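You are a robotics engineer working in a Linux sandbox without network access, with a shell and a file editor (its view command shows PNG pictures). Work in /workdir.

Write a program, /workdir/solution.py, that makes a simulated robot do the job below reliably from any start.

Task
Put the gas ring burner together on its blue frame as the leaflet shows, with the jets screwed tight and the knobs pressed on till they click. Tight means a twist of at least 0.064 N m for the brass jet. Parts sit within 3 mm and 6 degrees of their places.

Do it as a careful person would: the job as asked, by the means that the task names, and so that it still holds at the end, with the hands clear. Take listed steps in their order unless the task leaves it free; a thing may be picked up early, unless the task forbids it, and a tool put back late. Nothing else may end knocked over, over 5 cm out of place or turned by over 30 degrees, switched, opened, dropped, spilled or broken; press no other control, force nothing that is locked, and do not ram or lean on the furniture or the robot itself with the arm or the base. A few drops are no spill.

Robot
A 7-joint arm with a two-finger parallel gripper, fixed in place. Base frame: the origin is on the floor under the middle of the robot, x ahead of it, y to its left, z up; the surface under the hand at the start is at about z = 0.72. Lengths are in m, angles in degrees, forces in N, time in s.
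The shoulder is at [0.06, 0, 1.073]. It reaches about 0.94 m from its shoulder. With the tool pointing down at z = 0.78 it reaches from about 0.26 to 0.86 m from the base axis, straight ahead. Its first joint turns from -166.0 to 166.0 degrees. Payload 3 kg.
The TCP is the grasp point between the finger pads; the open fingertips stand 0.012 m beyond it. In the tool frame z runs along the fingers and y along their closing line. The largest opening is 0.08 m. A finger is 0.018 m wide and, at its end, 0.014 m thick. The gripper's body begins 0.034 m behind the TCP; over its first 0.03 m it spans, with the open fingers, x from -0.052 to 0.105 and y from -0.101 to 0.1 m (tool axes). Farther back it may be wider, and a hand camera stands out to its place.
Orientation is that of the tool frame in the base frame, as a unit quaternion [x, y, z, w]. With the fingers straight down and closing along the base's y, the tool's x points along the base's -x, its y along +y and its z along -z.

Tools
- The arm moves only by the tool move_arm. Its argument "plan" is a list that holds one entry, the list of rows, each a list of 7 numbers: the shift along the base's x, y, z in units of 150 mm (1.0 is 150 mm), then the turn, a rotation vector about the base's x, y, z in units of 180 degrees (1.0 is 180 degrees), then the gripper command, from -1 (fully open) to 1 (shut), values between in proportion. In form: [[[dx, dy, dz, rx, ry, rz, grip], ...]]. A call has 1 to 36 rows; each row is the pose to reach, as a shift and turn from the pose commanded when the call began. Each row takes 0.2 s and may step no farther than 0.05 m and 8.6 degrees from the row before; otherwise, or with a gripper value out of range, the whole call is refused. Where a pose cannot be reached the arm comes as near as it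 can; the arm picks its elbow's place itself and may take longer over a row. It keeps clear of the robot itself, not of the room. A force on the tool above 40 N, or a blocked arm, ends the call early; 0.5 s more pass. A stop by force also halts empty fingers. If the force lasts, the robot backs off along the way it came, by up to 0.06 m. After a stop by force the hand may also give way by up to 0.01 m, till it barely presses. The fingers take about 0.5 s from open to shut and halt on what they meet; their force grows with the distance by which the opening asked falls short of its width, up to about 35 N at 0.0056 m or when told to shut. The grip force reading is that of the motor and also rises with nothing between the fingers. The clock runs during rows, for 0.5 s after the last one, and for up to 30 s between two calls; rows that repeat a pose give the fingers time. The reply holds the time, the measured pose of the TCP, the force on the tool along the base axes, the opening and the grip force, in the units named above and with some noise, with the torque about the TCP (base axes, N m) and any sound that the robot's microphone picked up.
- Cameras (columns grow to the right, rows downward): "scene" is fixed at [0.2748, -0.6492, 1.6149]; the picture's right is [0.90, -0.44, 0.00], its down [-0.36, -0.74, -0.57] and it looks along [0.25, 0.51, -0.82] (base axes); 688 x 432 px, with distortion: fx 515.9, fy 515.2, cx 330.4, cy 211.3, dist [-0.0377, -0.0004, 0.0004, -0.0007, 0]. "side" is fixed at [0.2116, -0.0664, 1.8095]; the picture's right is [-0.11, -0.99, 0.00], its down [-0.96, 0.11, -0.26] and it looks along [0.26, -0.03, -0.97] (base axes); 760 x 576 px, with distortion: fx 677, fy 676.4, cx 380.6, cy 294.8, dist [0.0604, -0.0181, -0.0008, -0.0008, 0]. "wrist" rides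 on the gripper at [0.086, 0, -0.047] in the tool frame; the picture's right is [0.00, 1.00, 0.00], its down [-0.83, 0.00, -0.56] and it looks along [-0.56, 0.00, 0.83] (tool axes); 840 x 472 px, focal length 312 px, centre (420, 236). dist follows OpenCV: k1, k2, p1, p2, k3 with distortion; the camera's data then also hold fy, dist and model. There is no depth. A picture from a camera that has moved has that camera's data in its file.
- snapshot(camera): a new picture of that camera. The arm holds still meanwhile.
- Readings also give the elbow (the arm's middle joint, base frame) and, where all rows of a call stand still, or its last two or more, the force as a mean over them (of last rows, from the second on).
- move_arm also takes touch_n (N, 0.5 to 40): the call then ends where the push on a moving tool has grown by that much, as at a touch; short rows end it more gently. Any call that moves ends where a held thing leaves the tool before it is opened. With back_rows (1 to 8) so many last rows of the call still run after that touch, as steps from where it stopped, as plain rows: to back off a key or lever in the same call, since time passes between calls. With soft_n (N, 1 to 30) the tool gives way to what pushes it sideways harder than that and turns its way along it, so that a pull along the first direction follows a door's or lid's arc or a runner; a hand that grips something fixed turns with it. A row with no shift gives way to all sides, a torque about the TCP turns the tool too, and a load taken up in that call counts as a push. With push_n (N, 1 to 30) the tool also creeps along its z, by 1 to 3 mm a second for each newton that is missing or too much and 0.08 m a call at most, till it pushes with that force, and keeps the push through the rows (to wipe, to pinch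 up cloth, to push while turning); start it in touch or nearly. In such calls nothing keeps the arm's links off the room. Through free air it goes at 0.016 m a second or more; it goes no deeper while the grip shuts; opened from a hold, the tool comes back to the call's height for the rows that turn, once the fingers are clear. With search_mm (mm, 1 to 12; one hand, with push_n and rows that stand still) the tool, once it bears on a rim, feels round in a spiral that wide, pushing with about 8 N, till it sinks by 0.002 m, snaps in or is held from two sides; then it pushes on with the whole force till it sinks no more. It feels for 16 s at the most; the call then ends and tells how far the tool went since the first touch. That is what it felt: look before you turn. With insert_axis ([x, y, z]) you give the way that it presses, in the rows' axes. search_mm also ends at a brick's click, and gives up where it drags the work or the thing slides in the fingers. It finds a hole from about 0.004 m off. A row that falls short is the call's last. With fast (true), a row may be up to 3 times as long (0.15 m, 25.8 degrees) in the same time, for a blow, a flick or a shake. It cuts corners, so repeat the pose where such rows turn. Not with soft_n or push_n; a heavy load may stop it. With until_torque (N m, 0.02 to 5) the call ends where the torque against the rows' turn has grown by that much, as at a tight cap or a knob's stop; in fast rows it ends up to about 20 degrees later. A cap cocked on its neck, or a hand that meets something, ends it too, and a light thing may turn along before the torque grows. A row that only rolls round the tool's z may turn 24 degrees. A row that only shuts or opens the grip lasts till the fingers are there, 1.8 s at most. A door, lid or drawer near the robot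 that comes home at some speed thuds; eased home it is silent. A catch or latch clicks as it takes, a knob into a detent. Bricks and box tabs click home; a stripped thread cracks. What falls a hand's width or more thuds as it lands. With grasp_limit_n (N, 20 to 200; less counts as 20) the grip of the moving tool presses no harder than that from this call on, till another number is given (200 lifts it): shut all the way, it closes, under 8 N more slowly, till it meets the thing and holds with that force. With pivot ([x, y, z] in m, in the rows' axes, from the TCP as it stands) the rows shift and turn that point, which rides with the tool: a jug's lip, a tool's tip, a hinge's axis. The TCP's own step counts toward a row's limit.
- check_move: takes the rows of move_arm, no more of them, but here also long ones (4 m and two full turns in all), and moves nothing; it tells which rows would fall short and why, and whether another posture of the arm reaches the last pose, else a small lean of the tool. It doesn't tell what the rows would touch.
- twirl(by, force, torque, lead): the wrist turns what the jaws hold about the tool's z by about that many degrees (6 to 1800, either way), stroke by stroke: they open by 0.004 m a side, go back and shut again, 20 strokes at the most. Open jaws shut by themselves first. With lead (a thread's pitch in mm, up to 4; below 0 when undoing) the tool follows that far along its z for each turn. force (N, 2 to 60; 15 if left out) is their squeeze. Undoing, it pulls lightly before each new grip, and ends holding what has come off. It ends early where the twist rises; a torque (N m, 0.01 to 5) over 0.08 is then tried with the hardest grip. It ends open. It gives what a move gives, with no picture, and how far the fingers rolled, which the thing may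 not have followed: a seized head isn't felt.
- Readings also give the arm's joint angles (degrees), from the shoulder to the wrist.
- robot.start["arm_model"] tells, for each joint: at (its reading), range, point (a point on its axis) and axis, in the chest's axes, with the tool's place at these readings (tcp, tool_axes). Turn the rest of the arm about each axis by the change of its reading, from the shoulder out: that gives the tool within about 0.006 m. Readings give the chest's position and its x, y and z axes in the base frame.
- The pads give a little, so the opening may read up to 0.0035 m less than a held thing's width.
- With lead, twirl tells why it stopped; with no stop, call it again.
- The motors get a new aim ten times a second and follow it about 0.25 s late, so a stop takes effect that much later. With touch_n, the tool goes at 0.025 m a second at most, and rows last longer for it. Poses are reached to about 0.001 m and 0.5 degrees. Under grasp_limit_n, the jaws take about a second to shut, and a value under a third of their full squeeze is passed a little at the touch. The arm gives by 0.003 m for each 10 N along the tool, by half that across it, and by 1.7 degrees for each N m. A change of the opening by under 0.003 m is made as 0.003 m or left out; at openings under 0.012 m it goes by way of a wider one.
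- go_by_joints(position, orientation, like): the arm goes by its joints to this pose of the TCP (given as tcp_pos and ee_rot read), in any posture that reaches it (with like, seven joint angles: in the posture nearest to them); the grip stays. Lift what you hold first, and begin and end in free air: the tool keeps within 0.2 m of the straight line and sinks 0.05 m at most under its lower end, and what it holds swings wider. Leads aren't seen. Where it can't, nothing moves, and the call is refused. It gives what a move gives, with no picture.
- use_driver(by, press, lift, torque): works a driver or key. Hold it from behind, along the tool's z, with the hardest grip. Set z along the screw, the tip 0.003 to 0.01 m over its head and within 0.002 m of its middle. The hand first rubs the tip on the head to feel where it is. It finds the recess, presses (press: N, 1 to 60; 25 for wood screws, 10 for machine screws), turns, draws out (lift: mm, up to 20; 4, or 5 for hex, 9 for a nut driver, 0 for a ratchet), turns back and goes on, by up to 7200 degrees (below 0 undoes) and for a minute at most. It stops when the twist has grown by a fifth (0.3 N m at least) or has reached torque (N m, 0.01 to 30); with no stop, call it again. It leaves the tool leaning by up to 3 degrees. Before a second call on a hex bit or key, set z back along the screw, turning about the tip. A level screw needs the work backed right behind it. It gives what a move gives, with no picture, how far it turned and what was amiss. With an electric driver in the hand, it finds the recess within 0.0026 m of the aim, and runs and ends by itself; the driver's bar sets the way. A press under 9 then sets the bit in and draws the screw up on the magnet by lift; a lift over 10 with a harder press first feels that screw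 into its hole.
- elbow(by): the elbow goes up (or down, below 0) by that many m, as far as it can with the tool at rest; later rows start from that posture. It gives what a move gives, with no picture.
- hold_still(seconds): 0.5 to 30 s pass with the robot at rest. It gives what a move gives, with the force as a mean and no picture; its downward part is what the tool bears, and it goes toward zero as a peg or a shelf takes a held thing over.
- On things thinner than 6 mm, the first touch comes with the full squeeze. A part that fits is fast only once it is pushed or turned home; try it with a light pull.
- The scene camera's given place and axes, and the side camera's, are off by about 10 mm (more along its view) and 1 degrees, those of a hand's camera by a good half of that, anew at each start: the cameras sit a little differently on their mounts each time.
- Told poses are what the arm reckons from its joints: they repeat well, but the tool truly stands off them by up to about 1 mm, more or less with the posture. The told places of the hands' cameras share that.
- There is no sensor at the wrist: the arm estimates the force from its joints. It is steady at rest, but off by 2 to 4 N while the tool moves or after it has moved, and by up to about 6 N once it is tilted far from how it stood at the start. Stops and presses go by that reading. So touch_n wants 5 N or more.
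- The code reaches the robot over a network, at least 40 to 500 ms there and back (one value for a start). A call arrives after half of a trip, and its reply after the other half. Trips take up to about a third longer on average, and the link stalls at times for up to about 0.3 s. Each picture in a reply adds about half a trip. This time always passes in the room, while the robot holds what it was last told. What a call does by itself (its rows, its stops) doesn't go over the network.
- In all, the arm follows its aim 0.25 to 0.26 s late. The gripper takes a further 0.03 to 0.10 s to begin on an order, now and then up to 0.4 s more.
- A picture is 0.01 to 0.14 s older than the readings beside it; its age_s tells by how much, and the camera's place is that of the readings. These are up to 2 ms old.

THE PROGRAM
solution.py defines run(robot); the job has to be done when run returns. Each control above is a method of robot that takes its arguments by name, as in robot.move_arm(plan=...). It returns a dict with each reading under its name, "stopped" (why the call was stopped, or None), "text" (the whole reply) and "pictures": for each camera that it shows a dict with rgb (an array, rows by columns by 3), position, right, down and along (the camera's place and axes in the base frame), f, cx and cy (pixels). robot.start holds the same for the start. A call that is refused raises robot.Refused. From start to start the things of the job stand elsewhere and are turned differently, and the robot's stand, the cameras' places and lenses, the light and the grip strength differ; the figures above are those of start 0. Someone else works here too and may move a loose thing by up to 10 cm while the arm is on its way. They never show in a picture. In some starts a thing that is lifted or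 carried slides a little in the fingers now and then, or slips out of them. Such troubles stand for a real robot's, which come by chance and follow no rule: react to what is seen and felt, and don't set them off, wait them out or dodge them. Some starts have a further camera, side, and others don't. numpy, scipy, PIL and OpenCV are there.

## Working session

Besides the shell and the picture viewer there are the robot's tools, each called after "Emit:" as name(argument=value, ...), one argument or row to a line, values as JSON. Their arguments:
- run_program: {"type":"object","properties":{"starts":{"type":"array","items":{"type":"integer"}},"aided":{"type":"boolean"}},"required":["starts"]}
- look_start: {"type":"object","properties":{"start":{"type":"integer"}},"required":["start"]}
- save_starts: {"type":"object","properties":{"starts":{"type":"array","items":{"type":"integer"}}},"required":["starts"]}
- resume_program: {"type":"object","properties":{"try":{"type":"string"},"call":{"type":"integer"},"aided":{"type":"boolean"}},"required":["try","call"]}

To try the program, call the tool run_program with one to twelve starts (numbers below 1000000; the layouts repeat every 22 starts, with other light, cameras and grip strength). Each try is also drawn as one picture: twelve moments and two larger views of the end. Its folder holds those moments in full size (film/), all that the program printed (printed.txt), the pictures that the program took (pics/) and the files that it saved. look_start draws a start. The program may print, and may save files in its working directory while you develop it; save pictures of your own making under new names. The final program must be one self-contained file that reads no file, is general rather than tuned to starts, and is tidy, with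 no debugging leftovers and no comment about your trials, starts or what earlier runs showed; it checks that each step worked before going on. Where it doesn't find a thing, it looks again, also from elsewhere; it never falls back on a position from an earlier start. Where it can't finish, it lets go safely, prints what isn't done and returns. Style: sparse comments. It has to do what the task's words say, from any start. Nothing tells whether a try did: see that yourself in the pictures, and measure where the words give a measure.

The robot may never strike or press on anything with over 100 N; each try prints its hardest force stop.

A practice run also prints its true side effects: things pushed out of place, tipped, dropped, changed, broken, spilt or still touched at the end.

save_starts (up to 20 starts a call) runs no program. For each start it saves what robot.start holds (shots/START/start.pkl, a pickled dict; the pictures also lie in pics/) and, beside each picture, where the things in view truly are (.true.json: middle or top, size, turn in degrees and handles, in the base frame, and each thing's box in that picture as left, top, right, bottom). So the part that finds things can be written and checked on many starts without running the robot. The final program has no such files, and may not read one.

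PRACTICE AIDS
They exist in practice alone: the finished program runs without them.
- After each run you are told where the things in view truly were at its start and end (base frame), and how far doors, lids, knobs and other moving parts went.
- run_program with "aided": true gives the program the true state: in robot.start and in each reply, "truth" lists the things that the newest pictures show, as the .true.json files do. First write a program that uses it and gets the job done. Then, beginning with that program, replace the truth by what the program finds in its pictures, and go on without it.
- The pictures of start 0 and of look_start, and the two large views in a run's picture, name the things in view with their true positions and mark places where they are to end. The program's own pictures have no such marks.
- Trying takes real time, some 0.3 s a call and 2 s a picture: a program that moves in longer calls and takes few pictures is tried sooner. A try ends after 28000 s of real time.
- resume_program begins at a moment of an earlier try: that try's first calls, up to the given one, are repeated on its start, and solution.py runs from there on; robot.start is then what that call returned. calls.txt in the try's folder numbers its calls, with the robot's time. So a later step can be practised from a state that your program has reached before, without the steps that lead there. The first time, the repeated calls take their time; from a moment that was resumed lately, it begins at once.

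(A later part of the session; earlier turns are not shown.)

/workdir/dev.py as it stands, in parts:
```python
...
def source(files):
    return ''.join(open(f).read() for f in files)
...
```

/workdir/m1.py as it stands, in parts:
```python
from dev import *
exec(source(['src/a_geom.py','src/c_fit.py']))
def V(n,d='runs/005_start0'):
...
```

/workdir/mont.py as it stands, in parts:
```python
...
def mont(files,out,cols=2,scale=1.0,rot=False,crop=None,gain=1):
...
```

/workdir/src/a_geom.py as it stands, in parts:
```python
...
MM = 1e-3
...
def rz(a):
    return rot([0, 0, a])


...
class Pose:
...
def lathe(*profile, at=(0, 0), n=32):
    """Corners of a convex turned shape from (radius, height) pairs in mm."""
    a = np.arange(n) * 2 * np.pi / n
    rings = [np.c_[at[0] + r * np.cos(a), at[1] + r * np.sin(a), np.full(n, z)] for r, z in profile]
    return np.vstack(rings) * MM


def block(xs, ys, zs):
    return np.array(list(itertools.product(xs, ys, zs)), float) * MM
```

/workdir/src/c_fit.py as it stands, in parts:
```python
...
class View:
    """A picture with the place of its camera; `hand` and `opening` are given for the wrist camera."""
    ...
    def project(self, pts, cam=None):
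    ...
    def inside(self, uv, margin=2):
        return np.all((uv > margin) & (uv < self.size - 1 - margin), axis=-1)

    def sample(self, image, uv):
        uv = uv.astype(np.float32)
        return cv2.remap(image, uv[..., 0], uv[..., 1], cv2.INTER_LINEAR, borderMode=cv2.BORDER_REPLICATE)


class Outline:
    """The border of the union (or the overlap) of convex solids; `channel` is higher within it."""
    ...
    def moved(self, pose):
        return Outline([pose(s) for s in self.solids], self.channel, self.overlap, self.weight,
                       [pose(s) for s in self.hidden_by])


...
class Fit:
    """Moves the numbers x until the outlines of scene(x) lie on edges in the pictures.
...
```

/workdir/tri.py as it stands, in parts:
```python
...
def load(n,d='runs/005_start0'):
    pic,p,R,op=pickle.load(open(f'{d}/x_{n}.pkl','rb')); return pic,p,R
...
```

View /workdir/start0/pics/000_scene.png

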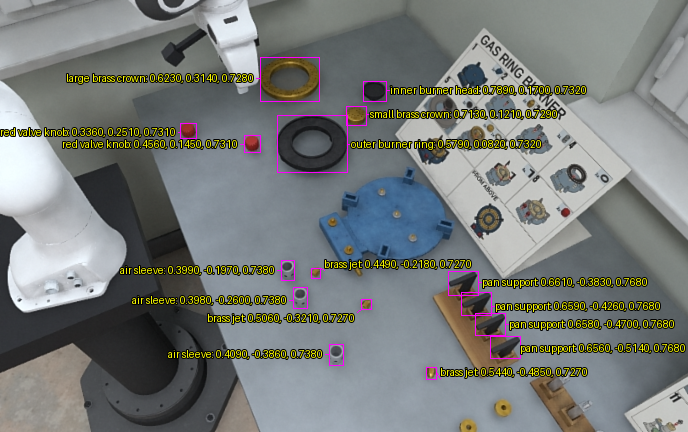

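View /workdir/start0/pics/000_side.png

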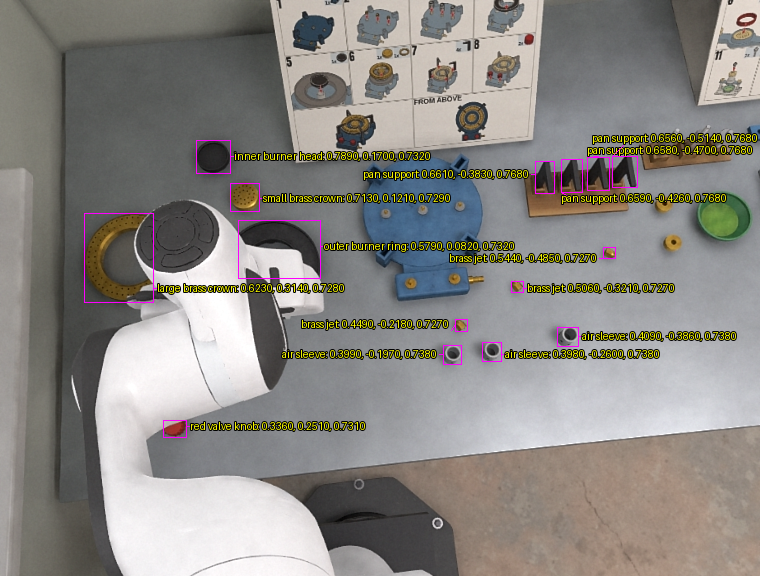

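```bash
cd /workdir && ls shots/0 shots/0/pics runs/005_start0 runs/005_start0/* | head -150; cat shots/0/pics/*scene*.true.json | head -c 3500; cat mont.py e3.py
```

```text
runs/005_start0/calls.txt
runs/005_start0/film.png
runs/005_start0/printed.txt
runs/005_start0/solution.py
runs/005_start0/x_F00.pkl
runs/005_start0/x_F00.png
runs/005_start0/x_F01.pkl
runs/005_start0/x_F01.png
runs/005_start0/x_F02.pkl
runs/005_start0/x_F02.png
runs/005_start0/x_F03.pkl
runs/005_start0/x_F03.png
runs/005_start0/x_F04.pkl
runs/005_start0/x_F04.png
runs/005_start0/x_F05.pkl
runs/005_start0/x_F05.png
runs/005_start0/x_F06.pkl
runs/005_start0/x_F06.png
runs/005_start0/x_F07.pkl
runs/005_start0/x_F07.png
runs/005_start0/x_F08.pkl
runs/005_start0/x_F08.png
runs/005_start0/x_F09.pkl
runs/005_start0/x_F09.png
runs/005_start0/x_F10.pkl
runs/005_start0/x_F10.png
runs/005_start0/x_F11.pkl
runs/005_start0/x_F11.png
runs/005_start0/x_F12.pkl
runs/005_start0/x_F12.png
runs/005_start0/x_F13.pkl
runs/005_start0/x_F13.png
runs/005_start0/x_F14.pkl
runs/005_start0/x_F14.png
runs/005_start0/x_F15.pkl
runs/005_start0/x_F15.png
runs/005_start0/x_G-0.4.pkl
runs/005_start0/x_G-0.4.png
runs/005_start0/x_G-1.pkl
runs/005_start0/x_G-1.png
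runs/005_start0/x_G0.2.pkl
runs/005_start0/x_G0.2.png
runs/005_start0/x_G0.6.pkl
runs/005_start0/x_G0.6.png
runs/005_start0/x_G1.pkl
runs/005_start0/x_G1.png
runs/005_start0/x_head0.pkl
runs/005_start0/x_head0.png
runs/005_start0/x_head1.pkl
runs/005_start0/x_head1.png
runs/005_start0/x_jet0.pkl
runs/005_start0/x_jet0.png
runs/005_start0/x_jet1.pkl
runs/005_start0/x_jet1.png
runs/005_start0/x_jet2.pkl
runs/005_start0/x_jet2.png
runs/005_start0/x_knob0.pkl
runs/005_start0/x_knob0.png
runs/005_start0/x_knob1.pkl
runs/005_start0/x_knob1.png
runs/005_start0/x_lc0.pkl
runs/005_start0/x_lc0.png
runs/005_start0/x_lc1.pkl
runs/005_start0/x_lc1.png
runs/005_start0/x_rack0.pkl
runs/005_start0/x_rack0.png
runs/005_start0/x_rack1.pkl
runs/005_start0/x_rack1.png
runs/005_start0/x_rack2.pkl
runs/005_start0/x_rack2.png
runs/005_start0/x_rack3.pkl
runs/005_start0/x_rack3.png
runs/005_start0/x_ring0.pkl
runs/005_start0/x_ring0.png
runs/005_start0/x_ring1.pkl
runs/005_start0/x_ring1.png
runs/005_start0/x_ring2.pkl
runs/005_start0/x_ring2.png
runs/005_start0/x_ring3.pkl
runs/005_start0/x_ring3.png
runs/005_start0/x_room00.pkl
runs/005_start0/x_room00.png
runs/005_start0/x_room01.pkl
runs/005_start0/x_room01.png
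runs/005_start0/x_room10.pkl
runs/005_start0/x_room10.png
runs/005_start0/x_room11.pkl
runs/005_start0/x_room11.png
runs/005_start0/x_room20.pkl
runs/005_start0/x_room20.png
runs/005_start0/x_room21.pkl
runs/005_start0/x_room21.png
runs/005_start0/x_sc0.pkl
runs/005_start0/x_sc0.png
runs/005_start0/x_slv0.pkl
runs/005_start0/x_slv0.png
runs/005_start0/x_slv1.pkl
runs/005_start0/x_slv1.png

runs/005_start0:
calls.txt
film
film.png
pics
printed.txt
solution.py
x_F00.pkl
x_F00.png
x_F01.pkl
x_F01.png
x_F02.pkl
x_F02.png
x_F03.pkl
x_F03.png
x_F04.pkl
x_F04.png
x_F05.pkl
x_F05.png
x_F06.pkl
x_F06.png
x_F07.pkl
x_F07.png
x_F08.pkl
x_F08.png
x_F09.pkl
x_F09.png
x_F10.pkl
x_F10.png
x_F11.pkl
x_F11.png
x_F12.pkl
x_F12.png
x_F13.pkl
x_F13.png
x_F14.pkl
x_F14.png
x_F15.pkl
x_F15.png
x_G-0.4.pkl
x_G-0.4.png
x_G-1.pkl
x_G-1.png
x_G0.2.pkl
x_G0.2.png
x_G0.6.pkl
x_G0.6.png
x_G1.pkl
x_G1.png
x_head0.pkl
x_head0.png
{"time_s": 0.0, "things": [{"name": "air sleeve", "centre": [0.399, -0.197, 0.738], "size": [0.025, 0.025, 0.036], "yaw": 78.0, "tilt": 0, "foot_top_z": [0.72, 0.756], "box": [281, 260, 294, 280]}, {"name": "air sleeve", "centre": [0.398, -0.26, 0.738], "size": [0.025, 0.025, 0.036], "yaw": 118.0, "tilt": 0, "foot_top_z": [0.72, 0.756], "box": [293, 287, 307, 308]}, {"name": "air sleeve", "centre": [0.409, -0.386, 0.738], "size": [0.025, 0.025, 0.036], "yaw": 151.0, "tilt": 0, "foot_top_z": [0.72, 0.756], "box": [329, 344, 343, 365]}, {"name": "outer burner ring", "centre": [0.579, 0.082, 0.732], "size": [0.16, 0.16, 0.024], "yaw": -179.0, "tilt": 0, "foot_top_z": [0.72, 0.744], "box": [277, 115, 347, 172]}, {"name": "inner burner head", "centre": [0.789, 0.17, 0.732], "size": [0.056, 0.056, 0.024], "yaw": 80.0, "tilt": 0, "foot_top_z": [0.72, 0.744], "box": [363, 81, 386, 101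]}, {"name": "large brass crown", "centre": [0.623, 0.314, 0.728], "size": [0.152, 0.152, 0.017], "yaw": -4.0, "tilt": 0, "foot_top_z": [0.72, 0.737], "box": [260, 57, 319, 101]}, {"name": "small brass crown", "centre": [0.713, 0.121, 0.729], "size": [0.048, 0.048, 0.017], "yaw": 93.0, "tilt": 0, "foot_top_z": [0.72, 0.737], "box": [346, 106, 366, 125]}, {"name": "pan support", "centre": [0.661, -0.383, 0.768], "size": [0.056, 0.008, 0.08], "yaw": -2.0, "tilt": 0, "foot_top_z": [0.728, 0.808], "box": [448, 271, 478, 295]}, {"name": "pan support", "centre": [0.659, -0.426, 0.768], "size": [0.056, 0.008, 0.08], "yaw": -2.0, "tilt": 0, "foot_top_z": [0.728, 0.808], "box": [461, 292, 491, 315]}, {"name": "pan support", "centre": [0.658, -0.47, 0.768], "size": [0.056, 0.008, 0.08], "yaw": -2.0, "tilt": 0, "foot_top_z": [0.728, 0.808], "box": [475, 313, 505, 335]}, {"name": "pan support", "centre": [0.656, -0.514, 0.768], "size": [0.056, 0.008, 0.08], "yaw": -2.0, "tilt": 0, "foot_top_z": [0.728, 0.808], "box": [490, 336, 520, 358]}, {"name": "brass jet", "centre": [0.449, -0.218, 0.727], "size": [0.014, 0.016, 0.017], "yaw": 34.0, "tilt": 90, "foot_top_z": [0.72, 0.734], "box": [311, 268, 320, 278]}, {"name": "brass jet", "centre": [0.506, -0.321, 0.727], "size": [0.014, 0.016, 0.017], "yaw": 35.0, "tilt": 90, "foot_top_z": [0.72, 0.734], "box": [361, 299, 371, 309]}, {"name": "brass jet", "centre": [0.544, -0.485, 0.727], "size": [0.014, 0.016, 0.017], "yaw": -120.0, "tilt": 90, "foot_top_z": [0.72, 0.734], "box": [426, 367, 436, 379]}, {"name": "red valve knob", "centre": [0.456, 0.145, 0.731], "size": [0.032, 0.032, 0.022], "yaw": -68.0, "tilt": 0, "foot_top_z": [0.72, 0.742], "box": [244, 135, 260, 152]}, {"name": "red valve knob", "centre": [0.336, 0.251, 0.731], "size":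 [0.032, 0.032, 0.022], "yaw": -13.0, "tilt": 0, "foot_top_z": [0.72, 0.742], "box": [180, 123, 196, 138]}]}import sys,cv2,numpy as np
def mont(files,out,cols=2,scale=1.0,rot=False,crop=None,gain=1):
    ims=[]
    for f in files:
        im=cv2.imread(f) if isinstance(f,str) else f
        if crop: im=im[crop[1]:crop[3],crop[0]:crop[2]]
        if rot: im=im[::-1,::-1]
        im=cv2.resize(im,None,fx=scale,fy=scale,interpolation=cv2.INTER_CUBIC if scale>1 else cv2.INTER_AREA)
        if gain!=1: im=(255*(im/255.)**(1/gain)).astype(np.uint8)
        im=np.ascontiguousarray(im)
        if isinstance(f,str): cv2.putText(im,f.split('/')[-1][:-4],(4,14),0,.5,(0,255,255),1)
        ims.append(im)
    h=max(i.shape[0] for i in ims);w=max(i.shape[1] for i in ims)
    ims=[cv2.copyMakeBorder(i,0,h-i.shape[0],0,w-i.shape[1],cv2.BORDER_CONSTANT) for i in ims]
    while len(ims)%cols: ims.append(np.zeros_like(ims[0]))
    cv2.imwrite(out,np.vstack([np.hstack(ims[i:i+cols]) for i in range(0,len(ims),cols)]))
if __name__=='__main__':
    import argparse
    p=argparse.ArgumentParser();p.add_argument('f',nargs='+');p.add_argument('-o',default='/workdir/v/m.png');p.add_argument('-c',type=int,default=2);p.add_argument('-s',type=float,default=1);p.add_argument('-r',action='store_true');p.add_argument('--crop',type=int,nargs=4);p.add_argument('-g',type=float,default=1)
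    a=p.parse_args();mont(a.f,a.o,a.c,a.s,a.r,a.crop,a.g)
def look(a,target,dist,yaw,pitch,name,roll=0):
    R=Rz(yaw)@Ry(pitch)@Rx(roll)@DOWN
    al=R@np.array([-.56,0,.83]); c=np.array(target)-al*dist
    a.go(c-R@np.array([.086,0,-.047]),R); p0=a.p.copy();R0=a.R.copy()
    a.take(a.r.hold_still(seconds=.5)); d=a.snap(name); pic=d['pictures']['wrist']
    C=np.array([pic['right'],pic['down'],pic['along']]).T
    print(name,np.round((p0-a.cp)*1e3,1),np.round((a.p-a.cp)*1e3,1),np.round(Rot.from_matrix(a.R@a.cR.T).as_rotvec(degrees=True),2),np.round(a.R.T@(np.array(pic['position'])-a.p)*1e3,1),np.round((a.R.T@C).T.ravel()[[0,2,3]],4),a.d['joint angles'],a.d['stopped'])
def run(robot):
    a=Arm(robot)
    F=np.array([.61,-.14,.74])
    a.go([.55,-.14,.95])
    i=0
    for yaw,pitch,dist in [(0,0,.26),(0,20,.22),(0,0,.18),(-45,0,.2),(-90,0,.2),(-90,20,.2),(-120,10,.22),(-60,-20,.2),(0,-20,.22),(45,0,.2),(90,0,.2),(90,20,.2),(135,10,.22),(170,20,.22),(90,-15,.2),(30,10,.17)]:
        look(a,F,dist,yaw,pitch,f'F{i:02d}'); i+=1
    for k in range(3):
        a.take(robot.hold_still(seconds=.5)); d=robot.snapshot(camera='wrist'); print(a.d['tcp_pos'],a.d['ee_rot'],d['pictures']['wrist']['position'],d['pictures']['wrist']['along'])
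    a.go([.42,-.02,.9],DOWN)
    for g in (-1,-.4,.2,.6,1):
        a.go(g=g,hold=3); a.snap(f'G{g}'); print(g,a.d['opening'])
    a.go(g=-1,hold=2)
    for nm,t,dist,views in [('ring',[.579,.082,.735],.2,[(0,-25),(45,-10),(90,-20),(0,20)]),('head',[.789,.17,.735],.16,[(20,-25),(50,-10)]),('sc',[.713,.121,.73],.16,[(20,-25)]),('lc',[.623,.314,.73],.22,[(80,-15),(40,0)]),('knob',[.456,.145,.73],.15,[(60,-20),(0,10)]),('slv',[.409,-.386,.74],.15,[(-60,-20),(0,10)]),('jet',[.544,-.485,.727],.13,[(-30,0),(-90,0),(30,0)]),('rack',[.66,-.40,.77],.19,[(-90,0),(-45,-10),(0,-10),(45,0)])]:
        for j,(y,p) in enumerate(views):
            a.go([a.cp[0],a.cp[1],max(a.cp[2],.9)])
            R=Rz(y)@Ry(p)@DOWN; c=np.array(t)-R@np.array([-.56,0,.83])*dist-R@np.array([.086,0,-.047])
            a.go([c[0],c[1],.9],R)
            look(a,t,dist,y,p,f'{nm}{j}')
    a.go([.5,-.1,1.05],DOWN)
    for j,(y,p) in enumerate([(70,-35),(30,-35),(-30,-30)]):
        for k,P in enumerate([[.45,.05,1.05],[.62,-.05,1.1]]):
            a.go(P,Rz(y)@Ry(p)@DOWN,hold=2); a.snap(f'room{j}{k}')
    print(robot.go_by_joints(position=[.5,-.1,1.0],orientation=[0,1,0,0],like=[-12,-10,0,140,0,50,-12])['text'])
    print(robot.check_move(plan=[[[3,0,-1,0,0,0,-1]]])['text'])
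```

```bash
cd /workdir && python mont.py runs/005_start0/x_F01.png runs/005_start0/x_F05.png runs/005_start0/x_jet0.png runs/005_start0/x_rack1.png -c 2 -o v/m.png && python - <<'E'
import pickle
d=pickle.load(open('shots/0/start.pkl','rb'))
for k,v in d.items():
    if k!='pictures': print(k,':',v)
print({k:(v if k!='rgb' else v.shape) for k,v in d['pictures']['wrist'].items()})
E
```

```text
stopped : None
text : clock: 0.0
tcp_pos: [0.431, 0.0817, 1.0052]
ee_rot: [0.0, 1.0, 0.0, 0.0]
ft_force: [0.0, 0.0, 0.0]
moment: [0.0, 0.0, 0.0]
opening: 0.0799
grip_force: 0.1
joint angles: [11.6, -24.5, 0.9, 154.3, 0.4, 50.2, 12.1]
elbow: [0.0049, -0.0099, 1.3951]
chest position: [-0.0001, 0.0001, 1.0728]
chest axes: [[1.0, 0.0, 0.0], [0.0, 1.0, 0.0], [0.0, 0.0, 1.0]]
clock : 0.0
tcp_pos : [0.431, 0.0817, 1.0052]
ee_rot : [0.0, 1.0, 0.0, 0.0]
ft_force : [0.0, 0.0, 0.0]
moment : [0.0, 0.0, 0.0]
opening : 0.0799
grip_force : 0.1
joint angles : [11.6, -24.5, 0.9, 154.3, 0.4, 50.2, 12.1]
elbow : [0.0049, -0.0099, 1.3951]
chest position : [-0.0001, 0.0001, 1.0728]
chest axes : [[1.0, 0.0, 0.0], [0.0, 1.0, 0.0], [0.0, 0.0, 1.0]]
arm_model : {'at': [11.59, -24.49, 0.87, 154.29, 0.45, 50.19, 12.13], 'range': [[-164.0, 164.0], [-99.0, 99.0], [-164.0, 164.0], [6.0, 174.0], [-164.0, 164.0], [-33.0, 179.0], [-209.0, 119.0]], 'point': [[0.06, 0.0, 0.0], [0.06, 0.0, 0.0], [-0.0683, -0.0263, 0.2876], [0.005, -0.01, 0.3218], [0.3449, 0.0635, 0.1393], [0.3449, 0.0635, 0.1393], [0.431, 0.0819, 0.0323]], 'axis': [[0.0, 0.0, 1.0], [-0.2009, 0.9796, 0.0], [-0.406, -0.0833, 0.9101], [-0.2145, 0.9767, -0.0063], [0.7512, 0.1608, -0.6402], [-0.2096, 0.9778, -0.0003], [0.0001, -0.0003, -1.0]], 'slides': [False, False, False, False, False, False, False], 'tcp': [0.431, 0.0818, -0.0677], 'tool_axes': [[-1.0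, 0.0006, -0.0001], [0.0006, 1.0, -0.0003], [0.0001, -0.0003, -1.0]]}
{'position': array([0.3456, 0.0814, 1.0533]), 'right': array([ 7.0e-04,  1.0e+00, -1.5e-03]), 'down': array([8.269e-01, 3.000e-04, 5.624e-01]), 'along': array([ 0.5624, -0.0017, -0.8269]), 'f': 312.4, 'cx': 420.0, 'cy': 236.0, 'age_s': 0.104, 'rgb': (472, 840, 3)}
```

View /workdir/v/m.png

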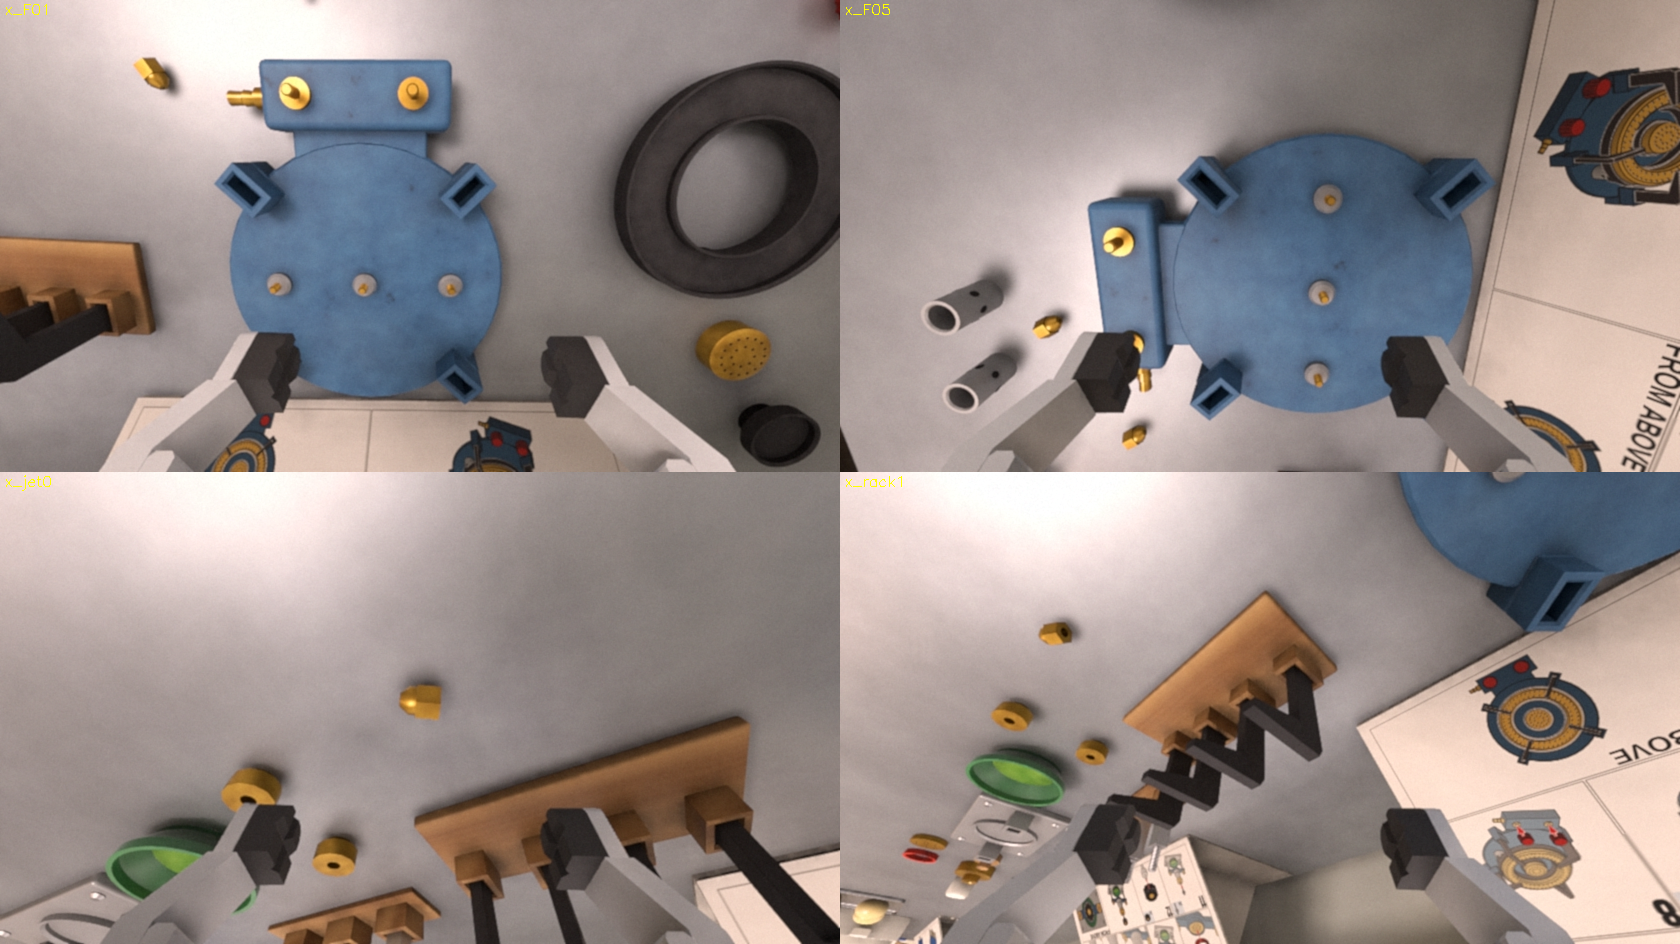

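```bash
cd /workdir && cat > f1.py <<'E'
from dev import *
exec(source(['src/a_geom.py','src/c_fit.py']))
import time
def S(n,cam): 
    d=pickle.load(open(f'shots/{n}/start.pkl','rb')); return View(d['pictures'][cam])
def grid(x0,x1,y0,y1,cell,z,P=Pose()):
    X,Y=np.meshgrid(np.arange(x0,x1,cell),np.arange(y0,y1,cell),indexing='ij')
    return P(np.stack([X,Y,np.full_like(X,z)],-1))
def shape(yaw,cell,n):
    a=(np.arange(2*n+1)-n)*cell/MM; X,Y=np.meshgrid(a,a,indexing='ij'); c,s=np.cos(np.radians(yaw)),np.sin(np.radians(yaw))
    u,v=c*X+s*Y,-s*X+c*Y
    m=((np.hypot(u,v)<101)|((u>-148)&(u<0)&(abs(v)<55))).astype(np.float32)
    o=cv2.dilate(m,cv2.getStructuringElement(cv2.MORPH_ELLIPSE,(15,15)))-m
    return m/m.sum()-o/o.sum()
def find(views):
    cell=.004; G=grid(0,1.1,-.8,.9,cell,.742); acc=0;cnt=0
    for v in views:
        r,g,b=cv2.split(v.rgb); blue=np.clip(((b-r)/(b+r+.05)-.08)/.1,0,1)
        uv=v.project(G); ok=v.inside(uv); acc=acc+v.sample(blue,uv)*ok; cnt=cnt+ok
    m=(acc/np.maximum(cnt,1)).astype(np.float32); best=(-1,)
    for yaw in range(-180,180,6):
        s=cv2.filter2D(m,-1,shape(yaw,cell,48),borderType=cv2.BORDER_CONSTANT); i=np.unravel_index(s.argmax(),s.shape)
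        if s[i]>best[0]: best=(s[i],G[i][:2],yaw)
    return best
def frame_outlines():
    body=[lathe((100.5,15),(100.5,21),n=64),block([-148,-108],[-58,58],[3,30]),block([-110,-80],[-42,42],[10,20])]+[block([84.6,115.4],[-9.4,9.4],[15,43])@rz(a).T for a in (45,135,225,315)]
    return [Outline(body,'cool')]+[Outline([lathe((9.1,31),(9.1,34),at=(-129,y)),lathe((3.4,34),(3.4,45),at=(-129,y),n=12)],'warm') for y in(-36,36)]
if __name__=='__main__':
  out={};ims=[]
  for n in range(22):
    res=[]
    for cam in('scene','side'):
        v=S(n,cam); sc,xy,yaw=find([v])
        O=frame_outlines()
        f=Fit(lambda x:[(v,v.cam,[o.moved(Pose([x[0],x[1],.72],rz(x[2]))) for o in O],[])],[*xy,yaw],[.01,.01,6],(5,3,2,2))
        res.append(f.x); print(n,cam,round(sc,2),xy,yaw,f.x,round(f.share,2),end=' | ')
    print(); out[n]=res
    P=Pose([res[1][0],res[1][1],.72],rz(res[1][2])); G=grid(-.6,.5,-.7,.75,.003,0,P)[::-1,::-1]
    im=v.sample(v.rgb,v.project(G))*v.inside(v.project(G))[...,None]; im=np.ascontiguousarray((np.clip(im,0,1)**.8*255).astype(np.uint8)[...,::-1]); cv2.putText(im,str(n),(5,20),0,.7,(0,255,255),2); ims.append(im)
  pickle.dump(out,open('frames.pkl','wb')); mont(ims[:12],'v/a.png',4);mont(ims[12:],'v/b.png',4)
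E
time python f1.py
```

```text
0 scene 0.75 [ 0.652 -0.176] 6 [ 0.6558 -0.1752  0.2471] 0.9 | 0 side 0.8 [ 0.632 -0.184] 0 [ 0.6335 -0.1857 -0.3169] 0.91 | 
1 scene 0.62 [ 0.7  -0.06] 48 [ 0.7007 -0.0578 42.8987] 0.25 | 1 side 0.81 [ 0.636 -0.068] 0 [ 0.6368 -0.0687  0.1014] 0.92 | 
2 scene 0.74 [ 0.644 -0.216] -6 [ 0.6472 -0.2114 -0.9576] 0.86 | 2 side 0.78 [ 0.648 -0.18 ] 0 [ 0.65   -0.1791 -0.5251] 0.92 | 
3 scene 0.69 [0.592 0.376] 48 [ 0.5915  0.3826 45.7762] 0.87 | 3 side 0.78 [0.596 0.4  ] 42 [ 0.5968  0.4025 44.7594] 0.69 | 
4 scene 0.65 [ 0.652 -0.096] 0 [ 0.6556 -0.086  -0.3845] 0.91 | 4 side 0.8 [ 0.64  -0.076] 0 [ 0.6426 -0.0742 -0.15  ] 0.9 | 
5 scene 0.69 [ 0.62  -0.088] -6 [ 0.6274 -0.0841 -0.8622] 0.91 | 5 side 0.14 [0.74  0.016] -90 [  0.7486   0.0159 -87.4011] 0.09 | 
6 scene 0.76 [ 0.636 -0.08 ] -6 [ 0.6397 -0.0815 -0.2391] 0.84 | 6 side 0.79 [ 0.656 -0.076] 0 [ 0.6578 -0.075  -0.0515] 0.94 | 
7 scene 0.62 [0.66 0.34] 48 [ 0.6663  0.3502 45.1243] 0.89 | 7 side 0.8 [0.664 0.348] 48 [ 0.6654  0.3473 44.8541] 0.97 | 
8 scene 0.62 [ 0.656 -0.18 ] -66 [  0.6577  -0.1761 -62.9848] 0.13 | 8 side 0.81 [ 0.648 -0.18 ] 0 [ 0.6511 -0.1816  0.3495] 0.92 | 
9 scene 0.65 [ 0.656 -0.24 ] 6 [ 0.6589 -0.2399 -0.8445] 0.82 | 9 side 0.79 [ 0.64  -0.224] 0 [ 0.6414 -0.2236  0.1884] 0.89 | 
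10 scene 0.71 [ 0.64  -0.104] 0 [ 0.6451 -0.0959 -0.852 ] 0.9 | 10 side 0.81 [ 0.644 -0.088] 0 [ 0.6445 -0.0874 -0.2643] 0.93 | 
11 scene 0.76 [ 0.604 -0.2  ] 0 [ 0.6076 -0.201   0.7197] 0.38 | 11 side 0.25 [ 0.68  -0.188] 48 [ 0.6828 -0.1836 46.0494] 0.08 | 
12 scene 0.7 [ 0.644 -0.132] 0 [ 0.6482 -0.1268 -0.0683] 0.9 | 12 side 0.8 [ 0.652 -0.148] -6 [ 0.6521 -0.1479  0.4167] 0.93 | 
13 scene 0.64 [0.652 0.068] -132 [   0.6553    0.0721 -133.1465] 0.17 | 13 side 0.8 [0.656 0.08 ] 0 [0.6585 0.0798 0.5314] 0.93 | 
14 scene 0.65 [ 0.636 -0.16 ] 6 [ 0.6445 -0.1587  0.8707] 0.93 | 14 side 0.83 [ 0.648 -0.188] 0 [ 0.6488 -0.1866  0.4455] 0.94 | 
15 scene 0.61 [0.68  0.064] -66 [  0.6787   0.0703 -63.437 ] 0.16 | 15 side 0.43 [0.696 0.024] -90 [  0.7011   0.0201 -86.2905] 0.14 | 
16 scene 0.62 [ 0.668 -0.124] -6 [ 0.6687 -0.1191 -1.7292] 0.55 | 16 side 0.8 [ 0.644 -0.124] 0 [ 0.6464 -0.1235  0.3436] 0.93 | 
17 scene 0.72 [0.576 0.4  ] 48 [ 0.5771  0.4062 45.3723] 0.92 | 17 side 0.8 [0.592 0.404] 48 [ 0.5952  0.4034 45.045 ] 0.94 | 
18 scene 0.64 [ 0.64 -0.16] -60 [  0.6413  -0.159  -64.2772] 0.19 | 18 side 0.81 [ 0.64  -0.128] 0 [ 0.6413 -0.1272 -0.2455] 0.93 | 
19 scene 0.66 [ 0.66 -0.26] 6 [ 0.6677 -0.2592  0.98  ] 0.81 | 19 side 0.82 [ 0.64  -0.276] 0 [ 0.6398 -0.2761 -0.3579] 0.93 | 
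20 scene 0.72 [ 0.66  -0.156] 6 [ 0.6617 -0.1528  0.5072] 0.93 | 20 side 0.79 [ 0.652 -0.128] 0 [ 0.6544 -0.1269  0.2974] 0.93 | 
21 scene 0.76 [0.62  0.436] 42 [ 0.6222  0.4401 44.1829] 0.91 | 21 side 0.82 [0.632 0.44 ] 42 [ 0.6317  0.4428 44.6697] 0.97 | 
real	0m11.974s
user	0m11.995s
sys	0m0.144s
```

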